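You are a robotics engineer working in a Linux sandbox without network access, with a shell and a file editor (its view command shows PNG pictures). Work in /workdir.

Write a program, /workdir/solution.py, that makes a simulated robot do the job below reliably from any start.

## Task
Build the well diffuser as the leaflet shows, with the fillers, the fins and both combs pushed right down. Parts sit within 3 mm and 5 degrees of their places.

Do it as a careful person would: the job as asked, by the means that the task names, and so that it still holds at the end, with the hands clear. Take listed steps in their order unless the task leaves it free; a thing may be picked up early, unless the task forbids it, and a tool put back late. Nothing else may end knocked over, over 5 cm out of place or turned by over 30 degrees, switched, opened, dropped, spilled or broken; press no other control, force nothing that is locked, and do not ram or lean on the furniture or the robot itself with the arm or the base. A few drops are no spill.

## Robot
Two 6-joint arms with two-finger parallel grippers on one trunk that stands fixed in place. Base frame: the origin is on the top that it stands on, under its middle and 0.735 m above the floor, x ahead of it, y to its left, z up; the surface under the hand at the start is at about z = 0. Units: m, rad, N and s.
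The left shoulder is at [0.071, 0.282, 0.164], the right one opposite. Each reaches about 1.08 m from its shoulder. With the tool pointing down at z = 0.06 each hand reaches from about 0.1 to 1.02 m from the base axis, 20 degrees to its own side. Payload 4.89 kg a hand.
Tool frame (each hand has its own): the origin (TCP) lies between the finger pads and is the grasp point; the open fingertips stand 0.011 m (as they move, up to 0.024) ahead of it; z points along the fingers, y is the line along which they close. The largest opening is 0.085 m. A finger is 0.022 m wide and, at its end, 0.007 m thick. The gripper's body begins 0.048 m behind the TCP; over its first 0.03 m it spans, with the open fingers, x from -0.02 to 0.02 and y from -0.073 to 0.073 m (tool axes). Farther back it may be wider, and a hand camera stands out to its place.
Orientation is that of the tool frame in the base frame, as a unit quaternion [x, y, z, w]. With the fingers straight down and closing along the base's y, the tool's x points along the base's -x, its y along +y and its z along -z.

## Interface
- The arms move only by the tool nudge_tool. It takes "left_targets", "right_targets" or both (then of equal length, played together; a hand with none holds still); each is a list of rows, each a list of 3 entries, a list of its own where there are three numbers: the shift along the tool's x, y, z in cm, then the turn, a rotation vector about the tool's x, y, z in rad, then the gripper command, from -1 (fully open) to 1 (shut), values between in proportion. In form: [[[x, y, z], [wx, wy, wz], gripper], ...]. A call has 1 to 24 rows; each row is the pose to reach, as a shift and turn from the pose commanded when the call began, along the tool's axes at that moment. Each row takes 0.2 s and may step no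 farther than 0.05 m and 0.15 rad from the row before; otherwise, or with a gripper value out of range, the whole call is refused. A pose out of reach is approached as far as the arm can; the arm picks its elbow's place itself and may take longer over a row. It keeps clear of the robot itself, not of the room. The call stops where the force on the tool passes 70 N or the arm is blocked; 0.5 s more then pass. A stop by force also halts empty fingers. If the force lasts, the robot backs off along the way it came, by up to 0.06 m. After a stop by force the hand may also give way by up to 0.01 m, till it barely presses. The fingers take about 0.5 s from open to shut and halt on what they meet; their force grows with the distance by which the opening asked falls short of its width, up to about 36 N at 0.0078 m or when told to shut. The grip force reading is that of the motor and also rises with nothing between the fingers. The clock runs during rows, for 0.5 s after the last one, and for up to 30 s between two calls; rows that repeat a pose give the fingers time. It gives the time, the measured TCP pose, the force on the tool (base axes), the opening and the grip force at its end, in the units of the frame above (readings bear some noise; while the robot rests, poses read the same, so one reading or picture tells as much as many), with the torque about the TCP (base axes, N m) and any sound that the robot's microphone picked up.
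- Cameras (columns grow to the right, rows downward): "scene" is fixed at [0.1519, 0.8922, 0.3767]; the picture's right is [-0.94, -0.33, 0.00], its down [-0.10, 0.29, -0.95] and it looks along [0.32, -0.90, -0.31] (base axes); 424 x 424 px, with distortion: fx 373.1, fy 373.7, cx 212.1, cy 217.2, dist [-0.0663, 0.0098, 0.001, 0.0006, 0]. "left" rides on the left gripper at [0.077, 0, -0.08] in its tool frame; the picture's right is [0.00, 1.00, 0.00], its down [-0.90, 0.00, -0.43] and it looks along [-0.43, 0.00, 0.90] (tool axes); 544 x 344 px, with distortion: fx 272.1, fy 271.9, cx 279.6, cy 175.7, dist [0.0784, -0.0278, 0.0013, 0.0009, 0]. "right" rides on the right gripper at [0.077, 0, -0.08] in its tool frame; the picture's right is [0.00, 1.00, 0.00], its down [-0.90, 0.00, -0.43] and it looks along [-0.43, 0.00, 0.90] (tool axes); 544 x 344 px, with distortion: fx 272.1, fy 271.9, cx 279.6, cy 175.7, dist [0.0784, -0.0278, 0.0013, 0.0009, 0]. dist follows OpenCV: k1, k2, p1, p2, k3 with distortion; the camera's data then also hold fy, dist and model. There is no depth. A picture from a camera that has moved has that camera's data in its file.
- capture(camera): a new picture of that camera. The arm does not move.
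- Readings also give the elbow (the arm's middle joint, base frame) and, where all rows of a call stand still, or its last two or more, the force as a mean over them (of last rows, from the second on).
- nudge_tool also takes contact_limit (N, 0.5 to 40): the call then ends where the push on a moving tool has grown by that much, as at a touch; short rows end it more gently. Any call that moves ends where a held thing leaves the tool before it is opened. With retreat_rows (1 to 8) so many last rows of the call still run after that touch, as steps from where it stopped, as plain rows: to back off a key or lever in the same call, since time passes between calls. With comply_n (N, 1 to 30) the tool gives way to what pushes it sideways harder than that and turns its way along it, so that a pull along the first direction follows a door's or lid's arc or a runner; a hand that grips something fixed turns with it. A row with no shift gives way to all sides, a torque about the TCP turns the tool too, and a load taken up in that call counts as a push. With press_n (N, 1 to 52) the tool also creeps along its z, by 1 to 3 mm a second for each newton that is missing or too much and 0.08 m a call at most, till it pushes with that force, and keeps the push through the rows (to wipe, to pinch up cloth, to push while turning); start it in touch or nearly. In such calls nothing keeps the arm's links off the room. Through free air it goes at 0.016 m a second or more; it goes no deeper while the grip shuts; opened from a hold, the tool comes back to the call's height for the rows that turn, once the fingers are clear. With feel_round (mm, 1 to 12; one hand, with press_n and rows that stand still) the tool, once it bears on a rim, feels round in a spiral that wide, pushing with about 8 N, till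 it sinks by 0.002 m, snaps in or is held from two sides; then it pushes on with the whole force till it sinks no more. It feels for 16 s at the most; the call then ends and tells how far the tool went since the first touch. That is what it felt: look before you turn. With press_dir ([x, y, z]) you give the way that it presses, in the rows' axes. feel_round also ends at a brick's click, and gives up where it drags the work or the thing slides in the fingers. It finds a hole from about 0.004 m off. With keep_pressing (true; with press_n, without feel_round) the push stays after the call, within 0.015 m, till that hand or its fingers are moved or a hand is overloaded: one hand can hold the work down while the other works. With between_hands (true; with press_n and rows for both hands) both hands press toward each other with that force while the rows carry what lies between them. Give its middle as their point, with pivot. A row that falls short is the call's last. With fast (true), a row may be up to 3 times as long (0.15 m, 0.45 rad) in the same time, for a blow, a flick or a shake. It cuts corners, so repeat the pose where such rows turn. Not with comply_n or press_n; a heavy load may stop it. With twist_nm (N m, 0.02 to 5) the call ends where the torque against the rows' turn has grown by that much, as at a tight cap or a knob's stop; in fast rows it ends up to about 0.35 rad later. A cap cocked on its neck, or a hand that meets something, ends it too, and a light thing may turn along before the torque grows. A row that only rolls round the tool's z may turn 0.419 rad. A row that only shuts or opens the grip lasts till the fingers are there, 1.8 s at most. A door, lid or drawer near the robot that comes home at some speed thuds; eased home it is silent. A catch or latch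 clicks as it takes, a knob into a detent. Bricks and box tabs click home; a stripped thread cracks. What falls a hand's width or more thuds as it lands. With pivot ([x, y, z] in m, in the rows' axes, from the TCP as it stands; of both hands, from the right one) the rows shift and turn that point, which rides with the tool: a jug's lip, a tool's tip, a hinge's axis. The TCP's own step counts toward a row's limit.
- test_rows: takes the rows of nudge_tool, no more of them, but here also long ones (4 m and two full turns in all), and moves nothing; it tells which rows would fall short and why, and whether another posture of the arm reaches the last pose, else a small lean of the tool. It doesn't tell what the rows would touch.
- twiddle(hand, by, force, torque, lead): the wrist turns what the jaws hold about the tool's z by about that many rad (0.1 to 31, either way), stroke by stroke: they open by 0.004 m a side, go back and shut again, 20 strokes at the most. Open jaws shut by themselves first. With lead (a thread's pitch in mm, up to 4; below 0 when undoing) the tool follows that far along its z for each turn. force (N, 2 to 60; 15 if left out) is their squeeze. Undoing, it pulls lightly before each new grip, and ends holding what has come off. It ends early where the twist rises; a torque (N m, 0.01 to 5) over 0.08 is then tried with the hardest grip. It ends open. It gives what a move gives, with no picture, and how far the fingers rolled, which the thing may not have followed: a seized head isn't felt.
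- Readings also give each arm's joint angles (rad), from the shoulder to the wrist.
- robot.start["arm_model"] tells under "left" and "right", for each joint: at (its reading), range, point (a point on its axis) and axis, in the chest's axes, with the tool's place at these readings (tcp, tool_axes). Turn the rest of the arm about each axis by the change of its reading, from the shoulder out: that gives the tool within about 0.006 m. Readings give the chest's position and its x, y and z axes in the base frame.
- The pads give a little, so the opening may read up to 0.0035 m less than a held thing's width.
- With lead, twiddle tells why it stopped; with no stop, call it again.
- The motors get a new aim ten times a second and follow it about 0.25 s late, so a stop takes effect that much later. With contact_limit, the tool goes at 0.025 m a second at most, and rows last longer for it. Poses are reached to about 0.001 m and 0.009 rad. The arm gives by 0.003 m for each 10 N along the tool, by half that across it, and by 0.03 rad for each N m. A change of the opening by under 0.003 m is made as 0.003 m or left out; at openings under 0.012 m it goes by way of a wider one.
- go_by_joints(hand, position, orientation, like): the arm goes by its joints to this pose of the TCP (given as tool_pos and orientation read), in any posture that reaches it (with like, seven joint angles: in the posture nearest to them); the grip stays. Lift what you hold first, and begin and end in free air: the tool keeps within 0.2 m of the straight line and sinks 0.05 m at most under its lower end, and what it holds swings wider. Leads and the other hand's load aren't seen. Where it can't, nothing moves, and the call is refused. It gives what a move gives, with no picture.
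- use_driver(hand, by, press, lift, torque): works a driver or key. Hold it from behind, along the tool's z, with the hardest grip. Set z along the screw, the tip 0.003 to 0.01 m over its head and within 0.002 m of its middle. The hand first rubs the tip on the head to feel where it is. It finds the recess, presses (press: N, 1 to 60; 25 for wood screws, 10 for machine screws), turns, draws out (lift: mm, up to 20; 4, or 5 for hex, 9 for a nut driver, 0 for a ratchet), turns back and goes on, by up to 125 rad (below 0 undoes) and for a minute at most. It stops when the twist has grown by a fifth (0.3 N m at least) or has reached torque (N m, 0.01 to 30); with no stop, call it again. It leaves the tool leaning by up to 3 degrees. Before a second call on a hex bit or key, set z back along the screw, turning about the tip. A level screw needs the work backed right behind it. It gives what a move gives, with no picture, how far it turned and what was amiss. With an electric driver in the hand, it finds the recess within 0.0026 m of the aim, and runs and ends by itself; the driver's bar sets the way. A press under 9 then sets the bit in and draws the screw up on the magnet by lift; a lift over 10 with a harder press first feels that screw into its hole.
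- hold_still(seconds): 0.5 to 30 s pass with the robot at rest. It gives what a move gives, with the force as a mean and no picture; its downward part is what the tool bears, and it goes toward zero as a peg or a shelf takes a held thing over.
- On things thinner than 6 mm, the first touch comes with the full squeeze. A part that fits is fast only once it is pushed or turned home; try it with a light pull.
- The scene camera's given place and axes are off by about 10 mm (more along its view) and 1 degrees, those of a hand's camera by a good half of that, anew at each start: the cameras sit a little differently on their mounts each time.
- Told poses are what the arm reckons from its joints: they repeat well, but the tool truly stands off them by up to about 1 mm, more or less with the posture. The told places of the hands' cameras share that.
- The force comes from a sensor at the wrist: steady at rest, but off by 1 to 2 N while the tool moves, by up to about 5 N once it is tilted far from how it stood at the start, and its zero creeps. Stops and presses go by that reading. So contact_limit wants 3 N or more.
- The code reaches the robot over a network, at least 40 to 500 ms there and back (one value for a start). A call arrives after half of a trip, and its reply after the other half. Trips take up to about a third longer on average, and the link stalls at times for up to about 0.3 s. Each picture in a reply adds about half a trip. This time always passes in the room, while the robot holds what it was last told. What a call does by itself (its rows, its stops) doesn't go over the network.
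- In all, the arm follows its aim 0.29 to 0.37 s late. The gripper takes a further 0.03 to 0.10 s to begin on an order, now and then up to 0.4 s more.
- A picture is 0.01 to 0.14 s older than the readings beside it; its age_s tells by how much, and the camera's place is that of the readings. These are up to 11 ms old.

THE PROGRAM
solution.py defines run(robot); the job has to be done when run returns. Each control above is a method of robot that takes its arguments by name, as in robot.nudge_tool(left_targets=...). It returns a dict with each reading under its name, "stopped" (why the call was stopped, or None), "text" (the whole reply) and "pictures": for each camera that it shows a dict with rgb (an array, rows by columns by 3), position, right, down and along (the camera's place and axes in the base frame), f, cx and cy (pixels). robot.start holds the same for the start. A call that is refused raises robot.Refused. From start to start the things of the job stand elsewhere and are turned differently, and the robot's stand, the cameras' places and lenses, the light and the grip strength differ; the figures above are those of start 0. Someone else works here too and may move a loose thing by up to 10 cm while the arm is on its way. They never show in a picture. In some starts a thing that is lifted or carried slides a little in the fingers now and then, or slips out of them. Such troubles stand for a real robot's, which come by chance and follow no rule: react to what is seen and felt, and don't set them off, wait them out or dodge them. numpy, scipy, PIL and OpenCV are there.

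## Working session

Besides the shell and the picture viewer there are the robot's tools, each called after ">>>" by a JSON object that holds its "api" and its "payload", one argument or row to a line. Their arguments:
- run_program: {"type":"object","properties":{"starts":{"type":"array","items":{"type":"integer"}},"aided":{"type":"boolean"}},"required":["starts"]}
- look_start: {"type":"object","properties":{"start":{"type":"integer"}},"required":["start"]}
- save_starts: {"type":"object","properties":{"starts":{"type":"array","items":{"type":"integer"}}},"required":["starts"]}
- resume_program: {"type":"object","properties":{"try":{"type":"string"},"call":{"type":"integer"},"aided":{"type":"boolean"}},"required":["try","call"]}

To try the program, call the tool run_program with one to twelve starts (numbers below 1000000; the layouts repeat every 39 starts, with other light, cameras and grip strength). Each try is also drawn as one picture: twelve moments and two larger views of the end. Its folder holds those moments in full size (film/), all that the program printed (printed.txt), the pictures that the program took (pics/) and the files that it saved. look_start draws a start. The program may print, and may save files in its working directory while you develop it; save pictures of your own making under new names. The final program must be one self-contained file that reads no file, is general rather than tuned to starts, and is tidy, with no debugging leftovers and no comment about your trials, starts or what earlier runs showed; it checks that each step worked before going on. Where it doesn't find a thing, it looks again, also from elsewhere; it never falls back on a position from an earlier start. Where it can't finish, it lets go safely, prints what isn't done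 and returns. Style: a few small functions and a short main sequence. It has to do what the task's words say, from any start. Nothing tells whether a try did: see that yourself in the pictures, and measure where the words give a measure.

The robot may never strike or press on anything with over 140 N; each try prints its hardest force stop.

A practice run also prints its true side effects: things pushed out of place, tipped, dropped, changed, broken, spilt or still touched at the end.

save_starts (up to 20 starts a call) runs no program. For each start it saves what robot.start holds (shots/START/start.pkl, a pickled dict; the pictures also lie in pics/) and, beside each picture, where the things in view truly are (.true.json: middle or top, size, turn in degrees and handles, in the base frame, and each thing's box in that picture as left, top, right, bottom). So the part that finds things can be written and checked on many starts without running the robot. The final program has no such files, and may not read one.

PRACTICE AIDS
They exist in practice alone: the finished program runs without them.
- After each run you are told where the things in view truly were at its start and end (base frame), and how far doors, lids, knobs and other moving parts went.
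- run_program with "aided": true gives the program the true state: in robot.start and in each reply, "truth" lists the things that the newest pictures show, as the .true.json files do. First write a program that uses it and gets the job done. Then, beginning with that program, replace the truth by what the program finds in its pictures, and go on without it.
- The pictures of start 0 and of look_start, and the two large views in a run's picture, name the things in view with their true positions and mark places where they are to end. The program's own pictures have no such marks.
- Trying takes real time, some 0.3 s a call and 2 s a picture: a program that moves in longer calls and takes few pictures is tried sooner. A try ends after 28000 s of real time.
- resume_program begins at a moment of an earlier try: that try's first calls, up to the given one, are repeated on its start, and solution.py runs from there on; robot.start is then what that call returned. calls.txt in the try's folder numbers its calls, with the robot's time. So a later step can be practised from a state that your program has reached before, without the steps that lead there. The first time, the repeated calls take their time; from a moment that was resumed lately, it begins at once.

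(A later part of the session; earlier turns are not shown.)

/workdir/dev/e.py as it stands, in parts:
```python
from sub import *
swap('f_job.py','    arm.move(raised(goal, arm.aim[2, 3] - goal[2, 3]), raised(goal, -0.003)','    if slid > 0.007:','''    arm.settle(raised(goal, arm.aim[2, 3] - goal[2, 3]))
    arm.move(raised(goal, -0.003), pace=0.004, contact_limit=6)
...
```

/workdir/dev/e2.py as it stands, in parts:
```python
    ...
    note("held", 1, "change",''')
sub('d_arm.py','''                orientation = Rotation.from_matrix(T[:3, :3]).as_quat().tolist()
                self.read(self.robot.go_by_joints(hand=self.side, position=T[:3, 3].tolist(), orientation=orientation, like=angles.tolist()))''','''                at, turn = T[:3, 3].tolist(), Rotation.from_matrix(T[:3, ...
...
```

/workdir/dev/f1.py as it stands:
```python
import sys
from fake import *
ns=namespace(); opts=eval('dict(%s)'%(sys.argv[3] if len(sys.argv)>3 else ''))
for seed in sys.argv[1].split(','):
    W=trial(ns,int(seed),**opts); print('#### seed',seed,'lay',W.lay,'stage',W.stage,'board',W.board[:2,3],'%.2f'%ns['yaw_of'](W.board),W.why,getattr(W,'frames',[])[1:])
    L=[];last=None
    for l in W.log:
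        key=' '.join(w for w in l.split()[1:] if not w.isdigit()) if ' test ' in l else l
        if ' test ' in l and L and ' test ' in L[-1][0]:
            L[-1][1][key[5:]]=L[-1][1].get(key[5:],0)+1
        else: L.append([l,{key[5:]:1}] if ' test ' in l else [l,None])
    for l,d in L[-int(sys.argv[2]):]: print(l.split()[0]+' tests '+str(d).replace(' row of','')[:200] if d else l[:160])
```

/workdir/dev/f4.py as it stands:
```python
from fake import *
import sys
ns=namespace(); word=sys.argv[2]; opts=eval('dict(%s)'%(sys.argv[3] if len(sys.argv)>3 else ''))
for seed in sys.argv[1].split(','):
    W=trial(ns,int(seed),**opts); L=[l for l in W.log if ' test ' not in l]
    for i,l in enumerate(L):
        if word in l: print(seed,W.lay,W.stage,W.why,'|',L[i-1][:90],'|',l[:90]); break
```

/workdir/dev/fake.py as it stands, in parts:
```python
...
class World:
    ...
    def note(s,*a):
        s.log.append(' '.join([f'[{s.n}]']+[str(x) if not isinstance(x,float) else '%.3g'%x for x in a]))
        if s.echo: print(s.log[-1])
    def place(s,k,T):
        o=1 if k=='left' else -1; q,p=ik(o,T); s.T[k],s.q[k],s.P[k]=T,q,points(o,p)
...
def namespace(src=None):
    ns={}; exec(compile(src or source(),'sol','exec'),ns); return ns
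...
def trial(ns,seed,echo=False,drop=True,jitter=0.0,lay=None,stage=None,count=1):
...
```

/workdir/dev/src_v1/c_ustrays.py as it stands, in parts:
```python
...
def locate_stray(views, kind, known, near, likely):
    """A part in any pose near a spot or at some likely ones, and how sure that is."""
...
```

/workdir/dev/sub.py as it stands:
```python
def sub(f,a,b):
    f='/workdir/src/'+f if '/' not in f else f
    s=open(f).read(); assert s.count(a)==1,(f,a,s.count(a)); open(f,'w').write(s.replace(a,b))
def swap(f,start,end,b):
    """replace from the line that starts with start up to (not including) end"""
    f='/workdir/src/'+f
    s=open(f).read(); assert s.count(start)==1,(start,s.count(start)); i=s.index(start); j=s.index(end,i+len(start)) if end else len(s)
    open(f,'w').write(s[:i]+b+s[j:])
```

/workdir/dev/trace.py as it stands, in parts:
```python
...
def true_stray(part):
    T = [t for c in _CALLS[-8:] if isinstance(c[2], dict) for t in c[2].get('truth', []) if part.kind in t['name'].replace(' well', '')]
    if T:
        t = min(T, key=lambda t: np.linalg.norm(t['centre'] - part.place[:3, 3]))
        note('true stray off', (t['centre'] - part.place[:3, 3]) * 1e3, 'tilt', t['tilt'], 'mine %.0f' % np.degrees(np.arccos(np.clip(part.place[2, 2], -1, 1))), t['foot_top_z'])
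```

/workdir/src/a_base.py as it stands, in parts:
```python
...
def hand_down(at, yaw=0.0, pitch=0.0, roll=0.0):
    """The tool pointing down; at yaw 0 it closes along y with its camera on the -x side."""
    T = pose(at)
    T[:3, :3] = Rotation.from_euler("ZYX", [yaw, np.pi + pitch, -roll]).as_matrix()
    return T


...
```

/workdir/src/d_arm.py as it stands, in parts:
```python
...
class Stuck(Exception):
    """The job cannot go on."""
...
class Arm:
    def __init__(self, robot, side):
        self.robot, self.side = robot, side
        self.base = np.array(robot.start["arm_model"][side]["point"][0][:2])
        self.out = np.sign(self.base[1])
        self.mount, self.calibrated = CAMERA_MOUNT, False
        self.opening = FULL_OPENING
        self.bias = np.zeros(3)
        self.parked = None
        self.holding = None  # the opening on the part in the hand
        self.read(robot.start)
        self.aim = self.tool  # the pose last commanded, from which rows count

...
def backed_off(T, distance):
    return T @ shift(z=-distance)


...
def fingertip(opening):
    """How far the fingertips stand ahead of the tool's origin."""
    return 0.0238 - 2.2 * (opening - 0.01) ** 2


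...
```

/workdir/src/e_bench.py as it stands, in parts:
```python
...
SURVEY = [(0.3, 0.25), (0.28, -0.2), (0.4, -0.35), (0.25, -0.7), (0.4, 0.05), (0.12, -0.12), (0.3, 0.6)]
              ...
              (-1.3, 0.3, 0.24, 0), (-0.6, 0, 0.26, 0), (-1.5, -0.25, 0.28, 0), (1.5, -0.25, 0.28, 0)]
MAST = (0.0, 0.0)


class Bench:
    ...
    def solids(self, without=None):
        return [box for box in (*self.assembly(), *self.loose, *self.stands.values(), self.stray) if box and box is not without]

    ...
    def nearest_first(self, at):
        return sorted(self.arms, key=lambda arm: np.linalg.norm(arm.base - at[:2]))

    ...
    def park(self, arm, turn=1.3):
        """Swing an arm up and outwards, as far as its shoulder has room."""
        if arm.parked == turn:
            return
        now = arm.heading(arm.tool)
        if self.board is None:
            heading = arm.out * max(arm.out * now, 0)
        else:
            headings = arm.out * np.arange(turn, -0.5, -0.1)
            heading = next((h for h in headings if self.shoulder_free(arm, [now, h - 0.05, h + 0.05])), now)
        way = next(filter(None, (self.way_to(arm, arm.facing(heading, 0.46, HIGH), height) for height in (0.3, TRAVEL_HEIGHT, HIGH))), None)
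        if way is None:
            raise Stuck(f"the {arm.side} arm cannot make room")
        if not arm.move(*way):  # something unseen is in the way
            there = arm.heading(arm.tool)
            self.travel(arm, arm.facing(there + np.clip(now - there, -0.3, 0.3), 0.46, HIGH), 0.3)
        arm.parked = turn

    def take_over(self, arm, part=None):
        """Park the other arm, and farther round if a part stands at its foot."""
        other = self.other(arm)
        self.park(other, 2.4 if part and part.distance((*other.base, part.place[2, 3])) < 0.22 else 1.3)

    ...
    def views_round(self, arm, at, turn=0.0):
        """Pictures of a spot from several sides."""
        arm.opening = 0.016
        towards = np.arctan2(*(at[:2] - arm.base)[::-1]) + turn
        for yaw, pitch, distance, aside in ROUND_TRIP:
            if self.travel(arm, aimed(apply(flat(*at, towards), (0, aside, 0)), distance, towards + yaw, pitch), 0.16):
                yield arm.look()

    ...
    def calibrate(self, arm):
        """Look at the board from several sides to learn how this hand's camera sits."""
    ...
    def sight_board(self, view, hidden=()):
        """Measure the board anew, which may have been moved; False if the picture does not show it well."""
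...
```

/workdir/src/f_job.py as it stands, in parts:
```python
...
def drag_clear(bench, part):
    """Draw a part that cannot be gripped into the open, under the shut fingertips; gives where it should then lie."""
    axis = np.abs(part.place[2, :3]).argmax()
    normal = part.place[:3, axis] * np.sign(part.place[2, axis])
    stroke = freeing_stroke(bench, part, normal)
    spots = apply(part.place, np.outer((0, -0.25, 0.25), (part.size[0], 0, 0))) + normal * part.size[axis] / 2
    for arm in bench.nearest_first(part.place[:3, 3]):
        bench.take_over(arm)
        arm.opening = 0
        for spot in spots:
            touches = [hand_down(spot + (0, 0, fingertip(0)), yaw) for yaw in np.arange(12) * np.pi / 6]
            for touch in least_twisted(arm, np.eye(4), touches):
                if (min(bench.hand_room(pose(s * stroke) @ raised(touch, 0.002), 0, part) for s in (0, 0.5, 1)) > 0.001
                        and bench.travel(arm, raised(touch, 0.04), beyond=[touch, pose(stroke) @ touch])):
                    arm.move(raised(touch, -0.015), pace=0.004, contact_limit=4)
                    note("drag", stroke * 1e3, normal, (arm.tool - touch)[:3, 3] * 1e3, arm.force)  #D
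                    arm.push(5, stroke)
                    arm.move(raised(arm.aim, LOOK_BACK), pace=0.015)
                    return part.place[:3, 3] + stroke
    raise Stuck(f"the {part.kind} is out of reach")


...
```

```bash
cd /workdir/dev; grep -n "parked" ../src/*.py; cat > e_tmp.py <<'EOF'
from sub import *
sub('d_arm.py','''        self.parked = None
        self.holding''','''        self.parked = 0  # how far round it was asked to park
        self.holding''')
sub('d_arm.py','''        self.parked = None
        while poses''','''        self.parked = 0
        while poses''')
sub('e_bench.py','if arm.parked == turn:','if arm.parked >= turn:')
EOF
python3 e_tmp.py; rm e_tmp.py; export OMP_NUM_THREADS=1 OPENBLAS_NUM_THREADS=1; python3 f1.py 123,480,487,195,519 4 | cut -c1-200;  python3 f1.py 127,222 8;  python3 f4.py 113,589 SHORT
```

```text
../src/d_arm.py:27:        self.parked = None
../src/d_arm.py:90:        self.parked = None
../src/e_bench.py:106:        if arm.parked == turn:
../src/e_bench.py:120:        arm.parked = turn
#### seed 123 lay 0 stage 10 board [ 0.314 -0.066] -3.10 None []
[56] stray 1 [0.227 0.34  0.002] [ 0. -1.  0.]
[57] tests {'left body cam-up': 15, 'left body w3-shl': 6, 'right body w1-ocol': 15}
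[96] == fin right at [0.227 0.34  0.002] grip [ 0.247 -0.969  0.   ] [-0.03  -0.018  0.   ]
[109] NB meeting right [ 0. -0.  1.] [ 0.016 -0.     0.041]
#### seed 480 lay 30 stage 11 board [0.213 0.117] 1.57 None []
[58] stray 1 [0.241 0.346 0.002] [0. 1. 0.]
[59] tests {'left body w3-shl': 9, 'left body el-col': 24}
[95] == fin right at [0.241 0.346 0.002] grip [0. 1. 0.] [0.034 0.015 0.   ]
[108] NB meeting right [-0. -0.  1.] [-0.016  0.     0.041]
#### seed 487 lay 22 stage 6 board [0.347 0.075] 1.61 None []
[56] stray 1 [0.191 0.294 0.002] [ 0. -1.  0.]
[57] tests {'left body w3-shl': 6, 'left body el-col': 17, 'left body w3-mast': 1}
[84] == fin right at [0.191 0.294 0.002] grip [-0. -1.  0.] [-0.034 -0.015  0.   ]
[97] NB meeting right [ 0. -0.  1.] [ 0.016 -0.     0.041]
#### seed 195 lay 10 stage 0 board [ 0.307 -0.15 ] 3.08 None []
[48] stray 1 [ 0.254 -0.33   0.015] [ 0. -1.  0.]
[49] tests {'right body cam-up': 6, 'right body w3-shl': 3, 'right too far': 3}
[64] == low filler left at [ 0.254 -0.33   0.015] grip [ 0. -1.  0.] [ 0.034 -0.027  0.   ]
[76] NB meeting left [ 0. -0.  1.] [-0.03   0.     0.019]
#### seed 519 lay 25 stage 3 board [0.236 0.053] 0.40 None []
[39] stray 1 [ 0.216 -0.285  0.015] [0. 1. 0.]
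[40] tests {'right body cam-up': 9, 'right body w3-shl': 6, 'right body el-col': 3}
[61] == middling filler left at [ 0.216 -0.285  0.015] grip [-0.  1.  0.] [-0.034  0.017  0.   ]
[73] NB meeting left [-0. -0.  1.] [0.03  0.    0.021]
#### seed 127 lay 19 stage 1 board [ 0.344 -0.522] -1.58 a fallen low filler was not found ['install', 'find_stray']
[7] drag [-74.832 -50.001   0.   ] [-0. -0.  1.] [  0.   0. -15.] [0. 0. 0.]
#### seed 222 lay 15 stage 3 board [0.256 0.029] 2.81 the middling filler is out of reach ['install', 'drag_clear']
[5] tests {'right body w3-shl': 15, 'left body w1-ocol': 78, 'left body w3-ocol': 51, 'left too far': 12, 'right body el-col': 3, 'right body w3-mast': 3, 'right body cam-up': 3, 'right body fl-up': 100, 'right
113 10 1 None | [51] stray 1 [ 0.252 -0.321  0.012] [0. 0. 1.] | [130]   MOVE SHORT right body el-col [ 0.277 -0.322  0.037]
589 18 9 None | [116] drag [-88.271 -17.558   0.   ] [ 0. -0.  1.] [  0.  -0. -15.] [0. 0. 0.] | [117]   MOVE SHORT left body el-col [0.292 0.39  0.039]
```

```bash
cd /workdir/dev; export OMP_NUM_THREADS=1 OPENBLAS_NUM_THREADS=1; time python3 fake.py 3000 700 jitter=0.07
```

```text
failed 21 of 700 calls [ 81. 113. 315.]
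29 HIT hand box 3046 3062 3067 3074 3076 3086 3089 3111 3139 3200
9 a fallen fin was not found 3016/27/12 3127/12/12 3151/17/6 3245/7/8 3297/21/6 3325/20/5 3397/21/9 3450/27/10 3555/28/5
7 a fallen filler was not found 3015/19/1 3039/19/1 3206/28/2 3326/24/3 3333/13/4 3508/19/1 3678/19/1
3 HIT hand fin 3080 3550 3663
3 (move short) 3250 3417 3496
2 the filler is out of reach 3031/15/3 3646/19/0
2 the fin is out of reach 3169/16/6 3187/32/8
1 HIT load comb 3045
1 HIT load fin 3175
1 the comb is out of reach 3225/19/14
real	8m12.973s
user	16m0.250s
sys	0m0.278s
```

```bash
cd /workdir/dev; export OMP_NUM_THREADS=1 OPENBLAS_NUM_THREADS=1; cat > f5.py <<'EOF'
import sys
from fake import *
ns=namespace(); opts=eval('dict(%s)'%(sys.argv[2] if len(sys.argv)>2 else ''))
for seed in sys.argv[1].split(','):
    W=trial(ns,int(seed),**opts); L=[l for l in W.log if ' test ' not in l and 'stray 0' not in l]
    print(seed,W.lay,W.stage,W.why,'board',W.board[:2,3],'|',' | '.join(l[:62] for l in L[-3:]))
EOF
python3 f5.py 3016,3127,3151,3245,3297,3325,3397,3206,3326,3333,3015,3039,3031,3646,3169,3187,3225 jitter=0.07;  python3 f4.py 3080,3550,3663,3045,3175 HIT jitter=0.07; python3 f4.py 3250,3417,3496 SHORT jitter=0.07
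```

```text
3016 27 12 a fallen fin was not found board [0.214 0.072] | [6] == fin left at [0.314 0.492 0.045] grip [ 0. -0.  1.] [ 0. | [19] FELL fin [ 0.145 -0.173  0.002] quarter 1 yaw 2.51 | [19] DROPPED fin [0.322 0.09  0.195]
3127 12 12 a fallen fin was not found board [0.32  0.017] | [6] == fin left at [0.347 0.384 0.045] grip [-0. -0.  1.] [-0. | [19] FELL fin [ 0.385 -0.143  0.002] quarter -1 yaw -0.075 | [19] DROPPED fin [0.393 0.162 0.195]
3151 17 6 a fallen fin was not found board [ 0.275 -0.045] | [6] == fin left at [0.359 0.189 0.045] grip [ 0. -0.  1.] [ 0. | [19] FELL fin [ 0.511 -0.144  0.002] quarter -1 yaw -1.85 | [19] DROPPED fin [0.284 0.056 0.195]
3245 7 8 a fallen fin was not found board [ 0.291 -0.005] | [6] == fin left at [0.289 0.317 0.045] grip [ 0. -0.  1.] [ 0. | [19] FELL fin [0.334 0.533 0.002] quarter -1 yaw -2.66 | [19] DROPPED fin [0.276 0.287 0.202]
3297 21 6 a fallen fin was not found board [0.309 0.016] | [6] == fin left at [0.439 0.237 0.045] grip [ 0. -0.  1.] [ 0. | [19] FELL fin [0.204 0.32  0.002] quarter 1 yaw 0.612 | [19] DROPPED fin [0.403 0.122 0.195]
3325 20 5 a fallen fin was not found board [0.311 0.107] | [6] == fin left at [0.359 0.296 0.045] grip [-0. -0.  1.] [-0. | [19] FELL fin [ 0.36  -0.064  0.002] quarter -1 yaw -1.29 | [19] DROPPED fin [0.256 0.168 0.195]
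3397 21 9 a fallen fin was not found board [0.309 0.016] | [6] == fin left at [0.455 0.319 0.045] grip [ 0. -0.  1.] [ 0. | [19] FELL fin [0.225 0.165 0.002] quarter 1 yaw 1.39 | [19] DROPPED fin [0.439 0.322 0.174]
3206 28 2 a fallen middling filler was not found board [0.268 0.141] | [6] == middling filler right at [ 0.482 -0.095  0.018] grip [  | [16] FELL middling filler [ 0.102 -0.083  0.015] quarter 1 yaw | [16] DROPPED middling filler [0.233 0.144 0.092]
3326 24 3 a fallen middling filler was not found board [0.307 0.043] | [32] == middling filler left at [ 0.097 -0.25   0.018] grip [  | [42] FELL middling filler [ 0.491 -0.101  0.018] quarter 2 yaw | [42] DROPPED middling filler [ 0.257 -0.004  0.125]
3333 13 4 a fallen high filler was not found board [0.345 0.043] | [6] == high filler right at [ 0.407 -0.204  0.024] grip [ 0. - | [15] FELL high filler [0.314 0.177 0.024] quarter 0 yaw -1.05 | [15] DROPPED high filler [ 0.376 -0.076  0.165]
3015 19 1 a fallen low filler was not found board [ 0.328 -0.511] | [7] drag [-74.832 -50.001   0.   ] [-0. -0.  1.] [  0.   0. -1
3039 19 1 a fallen low filler was not found board [ 0.34  -0.577] | [7] drag [-74.832 -50.001   0.   ] [-0. -0.  1.] [  0.   0. -1
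3031 15 3 the middling filler is out of reach board [0.256 0.029] | 
3646 19 0 the low filler is out of reach board [ 0.372 -0.57 ] | 
3169 16 6 the fin is out of reach board [0.369 0.118] | [19] DROPPED fin [0.338 0.334 0.195] | [37] stray 1 [0.195 0.453 0.002] [ 0. -1.  0.] | [58] stray 1 [0.195 0.453 0.002] [ 0. -1.  0.]
3187 32 8 the fin is out of reach board [0.371 0.025] | [19] FELL fin [0.206 0.305 0.002] quarter -1 yaw 2.7 | [19] DROPPED fin [0.296 0.342 0.145] | [37] stray 1 [0.206 0.305 0.002] [ 0. -1.  0.]
3225 19 14 the comb is out of reach board [ 0.331 -0.478] | 
3080 36 9 None | [38] == fin left at [0.356 0.446 0.084] grip [-0. -1.  0.] [-0.034 -0.015  0.   ] | [43] HIT hand left fin [0.332 0.47  0.09 ]
3550 24 12 None | [59] == fin right at [ 0.345 -0.027  0.084] grip [-0.  1.  0.] [-0.034  0.015  0.   ] | [65] HIT hand right fin [ 0.316 -0.009  0.09 ]
3663 7 14 None | [38] == comb right at [ 0.325 -0.103  0.085] grip [-0.  1.  0.] [-0.034  0.017  0.   ] | [43] HIT hand right fin [ 0.315 -0.136  0.093]
3045 15 13 None | [38] == comb right at [ 0.34  -0.319  0.003] grip [ 0. -1.  0.] [ 0.034 -0.017 -0.   ] | [44] HIT load right comb [ 0.314 -0.341  0.019]
3175 1 6 None | [42] == fin left at [0.363 0.302 0.002] grip [-0.  1.  0.] [-0.034  0.015  0.   ] | [48] HIT load left fin [0.393 0.287 0.017]
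3250 29 6 None | [67] == fin left at [0.209 0.256 0.002] grip [0.247 0.969 0.   ] [-0.03   0.018  0.   ] | [71]   MOVE SHORT left body el-col [0.192 0.284 0.011]
3417 5 14 None | [59] == comb right at [ 0.299 -0.582  0.003] grip [0. 1. 0.] [0.034 0.017 0.   ] | [63]   MOVE SHORT right body el-col [ 0.266 -0.577  0.011]
3496 2 3 None | [82] == middling filler right at [ 0.035 -0.201  0.015] grip [-0.247  0.969  0.   ] [-0.04 | [91]   MOVE SHORT right body w3-mast [ 0.046 -0.114  0.158]
```

```bash
cd /workdir/dev; cat inject.py; grep -h "\] stray [0-9]" ../runs/0[5-7]*/notes.txt | awk '{print $3}' | sort -n | tr '\n' ' '; echo; grep -n "def find_stray" -A26 ../src/e_bench.py
```

```text
# practice only: let go of parts in mid air to rehearse the recovery
_ODDS = {0.029: 0.0, 0.004: 0.25, 0.006: 0.6}
_ROWS = (8, 24)
_rng = None
_grip, _rows = Arm.grip, Arm.move
def _grip2(self, width):
    global _rng
    _rng = _rng or np.random.default_rng(int(abs(self.robot.start["left_tool_pos"][0]) * 1e4) + _SEED)
    ok = _grip(self, width)
    again = getattr(Arm, "_just", False)
    self._left = _rng.integers(*_ROWS) if ok and not again and _rng.random() < _ODDS.get(round(width, 3), 0) else None
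    return ok
Arm.grip = _grip2
_install = install
def install(*a):
    Arm._just = False; _install(*a)
_init = Arm.__init__
def _init2(self, robot, side):
    class R:
        start, Refused = robot.start, robot.Refused
        def __getattr__(s, n): return getattr(robot, n)
        def nudge_tool(s, **kw):
            key = side + "_targets"; rows = kw[key]
            if self.holding and getattr(self, "_left", None) is not None and "press_n" not in kw:
                if self._left >= len(rows): self._left -= len(rows)
                else:
                    j, g = self._left, 1 - 2 * (self.width + 0.01) / FULL_OPENING; self._left = None; Arm._just = True
                    rows = rows + [rows[-1]] * 3
                    r = robot.nudge_tool(**{key: (rows[:j] + [[x[0], x[1], g] for x in rows[j:j + 3]])[:24]})
                    self.opening = (1 - g) / 2 * FULL_OPENING
                    note("INJECTED at row", j, "of", len(rows) - 3)
                    return dict(r, stopped="the held thing left the tool", text="the held thing left the tool")
            return robot.nudge_tool(**kw)
    _init(self, R(), side)
Arm.__init__ = _init2
_SEED = 11
0.517 0.607 0.607 0.817 0.826 0.846 0.861 0.873 0.875 0.878 0.879 0.882 0.894 0.898 0.906 0.919 0.929 0.929 0.942 0.955 0.964 1.04 1.05 1.09 1.09 1.13 1.13 1.15 1.16 1.18 1.19 1.19 1.2 1.22 1.22 1.23 1.24 
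223:    def find_stray(self, kind, near, likely):
224-        """Look from all round for a part that has fallen near some spot, and again while that leaves a doubt."""
225-        best, found = 0.4, None
226-        for turn in (0, 0.3, -0.3):
227-            views = []
228-            for arm in self.nearest_first(near):
229-                if len(views) < 5 and np.linalg.norm(arm.base - near[:2]) < 0.85 and self.calibrate(arm):
230-                    self.take_over(arm)
231-                    views += self.views_round(arm, np.array([*near[:2], 0.03]), turn)
232-            if len(views) < 2:
233-                break
234-            if np.linalg.norm(self.board[:2, 3] - near[:2]) < 0.25:
235-                self.sight_board(views[0])
236-            part, score = locate_stray(views, kind, self.solids(), near, [found.place, *likely] if found else likely)
237-            note("stray", score, part.place[:3, 3], part.place[2, :3]); true_stray(part)  #D
238-            central = np.linalg.norm(part.place[:2, 3] - near[:2]) < 0.1
239-            if score > best or central and score > 0.8:
240-                best, found = score, part
241-            if central and score > 0.8:
242-                break
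243-            near = (found or part).place[:3, 3]
244-        if not found:
245-            raise Stuck(f"a fallen {kind} was not found")
246-        self.stray = found
247-
248-    def calibrate(self, arm):
249-        """Look at the board from several sides to learn how this hand's camera sits."""
```

```bash
cd /workdir/dev; cat > e_tmp.py <<'EOF'
from sub import *
swap('e_bench.py','    def find_stray(','    def calibrate(self, arm)','''    def look_round(self, kind, near, likely, turn):
        """Look from all round at a spot; gives the best guess at a fallen part there, if any, and how sure that is."""
        views = []
        for arm in self.nearest_first(near):
            if len(views) < 5 and np.linalg.norm(arm.base - near[:2]) < 0.85 and self.calibrate(arm):
                self.take_over(arm)
                views += self.views_round(arm, np.array([*near[:2], 0.03]), turn)
        if len(views) < 2:
            return None, 0
        if np.linalg.norm(self.board[:2, 3] - near[:2]) < 0.25:
            self.sight_board(views[0])
        return locate_stray(views, kind, self.solids(), near, likely)

    def find_stray(self, kind, near, likely):
        """Find a part that has fallen near some spot; while there is a doubt, look again and then farther afield."""
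        afield = sorted((np.array([*spot, 0]) for spot in SURVEY), key=lambda spot: np.linalg.norm(spot - near))
        best, found = 0.4, None
        for k, turn in enumerate((0, 0.3, -0.3, 0, 0.3, -0.3, 0)):
            part, score = self.look_round(kind, near, [found.place, *likely] if found else likely, turn)
            if part: note("stray", score, part.place[:3, 3], part.place[2, :3]); true_stray(part)  #D
            central = part is None or np.linalg.norm(part.place[:2, 3] - near[:2]) < 0.1
            if score > best or central and score > SURE:
                best, found = score, part
            if central and best > SURE:
                break
            near = (found or part).place[:3, 3] if part and (k < 2 or best > SURE) else afield.pop(0)
        if not found:
            raise Stuck(f"a fallen {kind} was not found")
        self.stray = found

''')
sub('e_bench.py','MAST = (0.0, 0.0)\n','MAST = (0.0, 0.0)\nSURE = 0.8  # the score from which the pose of a fallen part is trusted\n')
sub('f_job.py','''    for arm in bench.nearest_first(part.place[:3, 3]):
        bench.take_over(arm)
        arm.opening = 0
        for spot in spots:
            touches = [hand_down(spot + (0, 0, fingertip(0)), yaw) for yaw in np.arange(12) * np.pi / 6]
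''','''    for lean, arm in product((0, 0.5, -0.5), bench.nearest_first(part.place[:3, 3])):
        bench.take_over(arm, part)
        arm.opening = 0
        for spot in spots + (0, 0, 0.011 * abs(lean)):
            touches = [backed_off(hand_down(spot, yaw, lean), fingertip(0)) for yaw in np.arange(12) * np.pi / 6]
''')
EOF
python3 e_tmp.py; rm e_tmp.py; export OMP_NUM_THREADS=1 OPENBLAS_NUM_THREADS=1; time python3 f5.py 3016,3127,3151,3245,3297,3325,3397,3206,3326,3333,3015,3039,3031,3646,3169,3187,3225 jitter=0.07 | cut -c1-130
```

```text
3016 27 12 None board [0.214 0.072] | [127] stray 1 [ 0.145 -0.173  0.002] [0. 1. 0.] | [128] == fin right at [ 0.145 -0.173  0.00
3127 12 12 None board [0.32  0.017] | [108] stray 1 [ 0.385 -0.143  0.002] [ 0. -1.  0.] | [109] == fin right at [ 0.385 -0.143  0
3151 17 6 None board [ 0.275 -0.045] | [106] stray 1 [ 0.511 -0.144  0.002] [ 0. -1.  0.] | [107] == fin right at [ 0.511 -0.144  
3245 7 8 None board [ 0.291 -0.005] | [122] stray 1 [0.334 0.533 0.002] [ 0. -1.  0.] | [123] == fin left at [0.334 0.533 0.002] g
3297 21 6 None board [0.309 0.016] | [122] stray 1 [0.204 0.32  0.002] [0. 1. 0.] | [150] == fin right at [0.204 0.32  0.002] grip
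3325 20 5 None board [0.311 0.107] | [126] stray 1 [ 0.36  -0.064  0.002] [ 0. -1.  0.] | [127] == fin right at [ 0.36  -0.064  0.
3397 21 9 None board [0.309 0.016] | [105] stray 1 [0.225 0.165 0.002] [0. 1. 0.] | [106] == fin left at [0.225 0.165 0.002] grip 
3206 28 2 None board [0.268 0.141] | [127] stray 1 [ 0.102 -0.083  0.015] [0. 1. 0.] | [128] == middling filler right at [ 0.102 -
3326 24 3 None board [0.307 0.043] | [140] == middling filler right at [ 0.491 -0.101  0.018] grip  | [152] NB meeting right [ 0. 
3333 13 4 None board [0.345 0.043] | [88] stray 1 [0.314 0.177 0.024] [0. 0. 1.] | [105] stray 1 [0.314 0.177 0.024] [0. 0. 1.] | 
3015 19 1 a fallen low filler was not found board [ 0.328 -0.511] | [7] drag [-74.832 -50.001   0.   ] [-0. -0.  1.] [  0.   0. -1
3039 19 1 a fallen low filler was not found board [ 0.34  -0.577] | [7] drag [-74.832 -50.001   0.   ] [-0. -0.  1.] [  0.   0. -1
3031 15 3 None board [0.256 0.029] | [394] stray 1 [0.164 0.077 0.056] [ 0. -1.  0.] | [395] == middling filler left at [0.164 0.0
3646 19 0 None board [ 0.372 -0.57 ] | [351] == low filler right at [ 0.476 -0.474  0.03 ] grip [-0.  | [362] NB meeting right [ 0
3169 16 6 the fin is out of reach board [0.369 0.118] | [19] DROPPED fin [0.338 0.334 0.195] | [37] stray 1 [0.195 0.453 0.002] [ 
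3187 32 8 None board [0.371 0.025] | [194] stray 1 [0.24  0.222 0.002] [ 0. -1.  0.] | [198] == fin left at [0.24  0.222 0.002] gr
3225 19 14 the comb is out of reach board [ 0.331 -0.478] | 
real	1m3.488s
user	1m3.211s
sys	0m0.117s
```

```bash
cd /workdir; ls; ls dev src; wc -l src/*; cat dev/build.sh
```

```text
__pycache__
dev
pics
runs
shots
solution.py
src
start0
dev:
base.txt
build.sh
cal1.py
col.py
col2.py
comb
comblib.py
combtest.py
core.py
d.sh
e.py
e1.py
e2.py
f1.py
f2.py
f3.py
f4.py
f5.py
fake.py
feat.pkl
final_v1.py
g.py
held.pkl
held.py
inject.py
k1.py
k2.py
k3.py
k4.py
kin.py
lay.py
lay0.pkl
lay1.pkl
layouts.py
lib0.py
lib1.py
lint.py
lm.py
m.png
m2.png
m_left.png
m_right.png
mont.py
mounts.pkl
n.sh
new.txt
new2.txt
post.py
pr.sh
q.py
reach.pkl
replay.py
resume.py
s.sh
sb.pkl
sb.py
seat
src_v1
st.pkl
st.py
strays
strip.py
sub.py
t1.py
t10.py
t11.py
t12.py
t13.py
t14.py
t15.py
t2.py
t20.py
t21.py
t22.py
t23.py
t24.py
t25.py
t26.py
t27.py
t28.py
t29.py
t3.py
t30.py
t31.py
t32.py
t33.pkl
t33.py
t34.py
t35.py
t36.py
t37.py
t38.py
t39.py
t4.py
t40.py
t41.py
t42.py
t43.py
t44.py
t5.py
t6.py
t7.py
t8.py
t9.py
trace.py
tv.pkl
tv.py
tv2.py
tv3.py
tv4.py
x1.py
x2.py
x3.py
x4.py
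x5.py

src:
a_base.py
b_vision.py
c_things.py
c_ustrays.py
d_arm.py
e_bench.py
f_job.py
   72 src/a_base.py
  239 src/b_vision.py
  288 src/c_things.py
  104 src/c_ustrays.py
  229 src/d_arm.py
  315 src/e_bench.py
  448 src/f_job.py
 1695 total
#!/bin/bash
# build.sh [extra.py] : development build with notes and recording;  build.sh final : clean build
cd /workdir
if [ "$1" = final ]; then cat src/[a-z]_*.py | grep -v '#D$' > solution.py
else cat src/[a-z]_*.py $1 dev/trace.py > solution.py; fi
python3 -m py_compile solution.py && wc -l solution.py
```

```bash
cd /workdir; cat src/a_base.py src/d_arm.py
```

```text
"""Build the well diffuser: five fillers, eight fins and two combs on the grooved board.

The hand cameras find the board and the parts by their colours and edges. Each part is looked at again before
it is gripped, gauged in the hand, fed into its place by touch, pushed home and checked. A part that has been
moved or has fallen is looked for and taken anew. The main sequence is run(), at the end.
"""
from contextlib import suppress
from itertools import islice, product

import cv2
import numpy as np
from scipy import ndimage
from scipy.optimize import least_squares
from scipy.spatial.transform import Rotation

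FULL_OPENING = 0.085
CAMERA_TILT = np.radians(25.5)


# ---------------------------------------------------------------- poses

def pose(at=(0, 0, 0), turn=(0, 0, 0)):
    """A 4 x 4 pose from a place and a rotation vector."""
    T = np.eye(4)
    T[:3, :3] = Rotation.from_rotvec(turn).as_matrix()
    T[:3, 3] = at
    return T


def flat(x, y, z, yaw):
    return pose((x, y, z), (0, 0, yaw))


def shift(x=0.0, y=0.0, z=0.0):
    return pose((x, y, z))


def inv(T):
    return np.linalg.inv(T)


def apply(T, points):
    return np.asarray(points) @ T[:3, :3].T + T[:3, 3]


def turn_of(T):
    return Rotation.from_matrix(T[:3, :3]).as_rotvec()


def yaw_of(T):
    """Heading of a pose, read from its y axis so that it ignores pitch."""
    return np.arctan2(-T[0, 1], T[1, 1])


def wrap(angle):
    return (angle + np.pi) % (2 * np.pi) - np.pi


def hand_down(at, yaw=0.0, pitch=0.0, roll=0.0):
    """The tool pointing down; at yaw 0 it closes along y with its camera on the -x side."""
    T = pose(at)
    T[:3, :3] = Rotation.from_euler("ZYX", [yaw, np.pi + pitch, -roll]).as_matrix()
    return T


def between(A, B, s):
    T = A @ pose(turn=s * turn_of(inv(A) @ B))
    T[:3, 3] = (1 - s) * A[:3, 3] + s * B[:3, 3]
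    return T


CAMERA_MOUNT = pose((0.077, 0, -0.08), (0, -CAMERA_TILT, 0)) @ pose(turn=(0, 0, np.pi / 2))


# ---------------------------------------------------------------- one arm

WRIST_OFFSET = 0.134
TRAVEL_HEIGHT = 0.2
HIGH = 0.42
GIVE = 0.00042  # how far the aim runs ahead of the hand for each newton of a push


class Stuck(Exception):
    """The job cannot go on."""


class Dropped(Exception):
    """A part has left the fingers of the arm that is given."""


class Arm:
    def __init__(self, robot, side):
        self.robot, self.side = robot, side
        self.base = np.array(robot.start["arm_model"][side]["point"][0][:2])
        self.out = np.sign(self.base[1])
        self.mount, self.calibrated = CAMERA_MOUNT, False
        self.opening = FULL_OPENING
        self.bias = np.zeros(3)
        self.parked = 0  # how far round it was asked to park
        self.holding = None  # the opening on the part in the hand
        self.read(robot.start)
        self.aim = self.tool  # the pose last commanded, from which rows count

    def read(self, reply):
        def get(name):
            return np.array(reply[f"{self.side}_{name}"], float)

        self.tool = pose(get("tool_pos") + self.bias, Rotation.from_quat(get("orientation")).as_rotvec())
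        self.force, self.torque, self.width = get("ft_force"), get("torque"), float(get("grip_width"))
        self.stopped = reply["stopped"] or "out of reach" in reply.get("text", "")
        if self.stopped:
            self.aim = self.tool
        if self.holding and (self.width < self.holding - 0.002 or "left the tool" in reply["text"]):
            self.holding = None
            raise Dropped(self)

    def unfold(self):
        """Bring an arm that starts bent over backwards, or with its wrist flipped, into the usual posture."""
        model = self.robot.start["arm_model"][self.side]
        start, tool = np.array(model["at"]), self.tool
        if start[5] > 0 and abs(wrap(self.heading(tool) + self.out * start[0])) < 0.5:
            return
        points = np.add(model["point"], self.robot.start["chest position"])
        upright = start[0], -0.5, 0, 1.0, 0.5, np.pi / 2, 0
        turned = min(start[0], 0), *upright[1:]
        for angles in np.vstack([np.linspace(start, upright, 4)[1:], np.linspace(upright, turned, 4)[1:]]):
            T = tool
            for point, axis, change in reversed([*zip(points, np.array(model["axis"]), angles - start)]):
                T = pose(point, change * axis) @ pose(-point) @ T
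            with suppress(self.robot.Refused):
                at, turn = T[:3, 3].tolist(), Rotation.from_matrix(T[:3, :3]).as_quat().tolist()
                self.read(self.robot.go_by_joints(hand=self.side, position=at, orientation=turn, like=angles.tolist()))
        self.aim = self.tool
        self.move(self.facing(self.heading(self.tool), 0.4, HIGH))

    def look(self):
        view = View(self.robot.capture(camera=self.side)["pictures"][self.side], self.mount, self.width)
        self.bias += 0.5 * (view.tool[:3, 3] - self.tool[:3, 3])
        self.tool = view.tool
        return view

    def rows(self, poses):
        grip = float(np.clip(1 - 2 * self.opening / FULL_OPENING, -1, 1))
        rows, last = [], np.zeros(3)
        for T in poses:
            step = inv(self.aim) @ T
            turn = turn_of(step)
            if np.linalg.norm(turn - last) > np.pi:
                turn *= 1 - 2 * np.pi / np.linalg.norm(turn)
            rows.append([(100 * step[:3, 3]).tolist(), turn.tolist(), grip])
            last = turn
        return {f"{self.side}_targets": rows}

    def move(self, *goals, pace=0.04, **options):
        """Go straight through some poses; False if the arm was stopped or fell short."""
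        poses, last = [], self.aim
        for goal in goals:
            step = inv(last) @ goal
            n = int(max(np.linalg.norm(step[:3, 3]) / pace, np.linalg.norm(turn_of(step)) / 0.13)) + 1
            poses += [between(last, goal, (k + 1) / n) for k in range(n)]
            last = goal
        self.parked = 0
        while poses:
            turns = [np.linalg.norm(turn_of(inv(self.aim) @ T)) for T in poses[:24]]
            n = next((k for k, turn in enumerate(turns) if turn > 2.5), len(turns))
            rows, self.aim, poses = self.rows(poses[:n]), poses[n - 1], poses[n:]
            self.read(self.robot.nudge_tool(**rows, **options))
            miss = inv(self.tool) @ self.aim
            if self.stopped or np.linalg.norm(miss[:3, 3]) > 0.015 or np.linalg.norm(turn_of(miss)) > 0.05:
                if "contact_limit" not in options: note("move ended", self.stopped, miss[:3, 3] * 1e3)  #D
                return False
        return True

    def settle(self, goal, via=()):
        """Go to a pose in free air, and correct the landing as far as the arm's steps allow; False if it fell short."""
        if not self.move(*via, goal, pace=0.01):
            return False
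        for _ in range(3):
            slip, turn = (self.tool - goal)[:3, 3], turn_of(self.tool @ inv(goal))
            slip, turn = slip * (np.abs(slip) > 0.00065), turn * (np.abs(turn) > 0.0055)
            if not slip.any() and not turn.any():
                break
            aim = pose(turn=0.6 * turn) @ self.aim
            aim[:3, 3] = self.aim[:3, 3] + 0.6 * slip
            self.aim = aim
            self.move(goal)
        return True

    def push(self, force, stroke=None, **options):
        """Press straight down with some force, on the spot or along a level stroke, then ease off; whether something bore it."""
        poses = [self.aim] * 6 + ([] if stroke is None else [pose(s * stroke) @ self.aim for s in np.linspace(0, 1, 16)])
        self.read(self.robot.nudge_tool(**self.rows(poses), press_n=force, press_dir=(-self.aim[2, :3]).tolist(), **options))
        reached, felt = self.tool, np.clip(self.force[2], 0, force)
        self.aim = raised(reached, -GIVE * felt)
        self.move(raised(reached, -0.001))
        note("  push", felt, "->", self.force, (self.tool - reached)[:3, 3] * 1e3)  #D
        return felt > force / 2

    def fingers(self, opening, **options):
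        self.opening, self.holding = opening, None
        self.move(self.aim, **options)

    def grip(self, width):
        """Shut the fingers; whether they hold something of that width."""
        self.fingers(0)
        note("gripped", self.width)  #D
        if -0.002 < self.width - width < 0.0015:
            self.holding = self.width
        return self.holding is not None

    def heading(self, T):
        """Direction of the arm's plane with the tool at T."""
        wrist = apply(T, (0, 0, -0.242))[:2] - self.base
        return np.arctan2(wrist[1], wrist[0]) + self.out * np.arcsin(min(WRIST_OFFSET / np.linalg.norm(wrist), 1))

    def twist(self, T):
        """How far the wrist's last joint is from its middle with the tool at T."""
        link = np.cross(T[:3, 2], flat(0, 0, 0, self.heading(T))[:3, 1])
        return np.arctan2(-T[:3, 1] @ link, -T[:3, 0] @ link)

    def facing(self, heading, ahead, height):
        """The upright tool pose that has the arm's plane in that direction."""
        at = apply(flat(*self.base, 0, heading), (ahead, -self.out * WRIST_OFFSET, height))
        return hand_down(at, heading)

    def shoulder(self, heading):
        """Where the shoulder's housing hangs, low over the bench."""
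        return apply(flat(*self.base, 0, heading), (0, -self.out * 0.138, 0))[:2]

    def route(self, start, goal, height, radius):
        """Waypoints up to a height, over and round the arm's own foot, and down to the goal."""
        ends = [lifted(T, height) for T in (start, goal)]
        yaws = [self.heading(T) + self.twist(T) for T in (start, goal)]
        yaws = [yaw + wrap(yaw_of(T) - yaw) for yaw, T in zip(yaws, ends)]
        tilts = [flat(0, 0, 0, -yaw_of(T)) @ T for T in ends]
        a, b = (complex(*(T[:2, 3] - self.base)) for T in ends)
        way = []
        for s in np.linspace(0, 1, min(int(max(abs(b - a) / 0.12, abs(yaws[1] - yaws[0]) / 0.5)), 5) + 2):
            spot = (1 - s) * a + s * b
            if abs(np.angle(b) - np.angle(a)) > 1.5:
                spot = abs(spot) * np.exp(1j * ((1 - s) * np.angle(a) + s * np.angle(b)))
            if 0 < s < 1:
                spot *= max(1, radius / abs(spot))
            T = flat(0, 0, 0, (1 - s) * yaws[0] + s * yaws[1]) @ between(*tilts, s)
            T[:3, 3] = *(self.base + (spot.real, spot.imag)), (1 - s) * ends[0][2, 3] + s * ends[1][2, 3]
            way.append(T)
        return way + [goal]

    def reaches(self, way):
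        try:
            return "every row is in reach" in self.robot.test_rows(**self.rows(way[-24:]))["text"]
        except self.robot.Refused:
            return False


def backed_off(T, distance):
    return T @ shift(z=-distance)


def raised(T, height):
    return shift(z=height) @ T


def past_wall(T):
    """How far the hand or the wrist goes past the line that keeps them off the wall behind the bench."""
    return max(0, *(x + 0.12 * abs(y) - 0.63 for x, y, _ in apply(T, [(0, 0, 0), (0, 0, -0.242)])))


def lifted(T, height):
    """A pose drawn back to some height, or raised to it where the wall is behind it."""
    rise = max(height - T[2, 3], 0)
    back = backed_off(T, rise / max(-T[2, 2], 0.7))
    return raised(T, rise) if past_wall(back) else back


def round_about(low, high):
    """A way up and down between two poses, a little to all sides of them, for testing reach with a margin."""
    sides = 0.006 * np.array([(1, 0), (0, 1), (-1, 0), (0, -1)])
    return [shift(x, y) @ T for k, (x, y) in enumerate(sides) for T in (low, high)[::(-1) ** k]]


def aimed(at, distance, yaw, pitch):
    """The tool pose whose camera has a point in the free upper part of its picture."""
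    T = hand_down((0, 0, 0), yaw, pitch)
    T[:3, 3] = np.array(at) - apply(T @ CAMERA_MOUNT, distance * np.array([0, -0.14, 0.99]))
    return T


def fingertip(opening):
    """How far the fingertips stand ahead of the tool's origin."""
    return 0.0238 - 2.2 * (opening - 0.01) ** 2


def hand_boxes(width):
    """The room that the hand takes up while it shuts on something, in the tool's frame."""
    boxes = [Box((0.08, 0.08, 0.2), shift(z=-0.16)), Box((0.04, max(0.135, 0.075 + width), 0.04), shift(z=-0.068)),
             Box((0.05, 0.06, 0.04), shift(0.08, 0, -0.09))]
    for breadth, thickness, start, end in ((0.022, 0.013, 0, 0.02), (0.024, 0.021, 0.02, 0.038), (0.038, 0.038, 0.038, 0.075)):
        boxes += [Box((breadth, thickness, end - start), shift(0, side * (width + thickness) / 2, fingertip(width) - (start + end) / 2))
                  for side in (-1, 1)]
    return boxes
```

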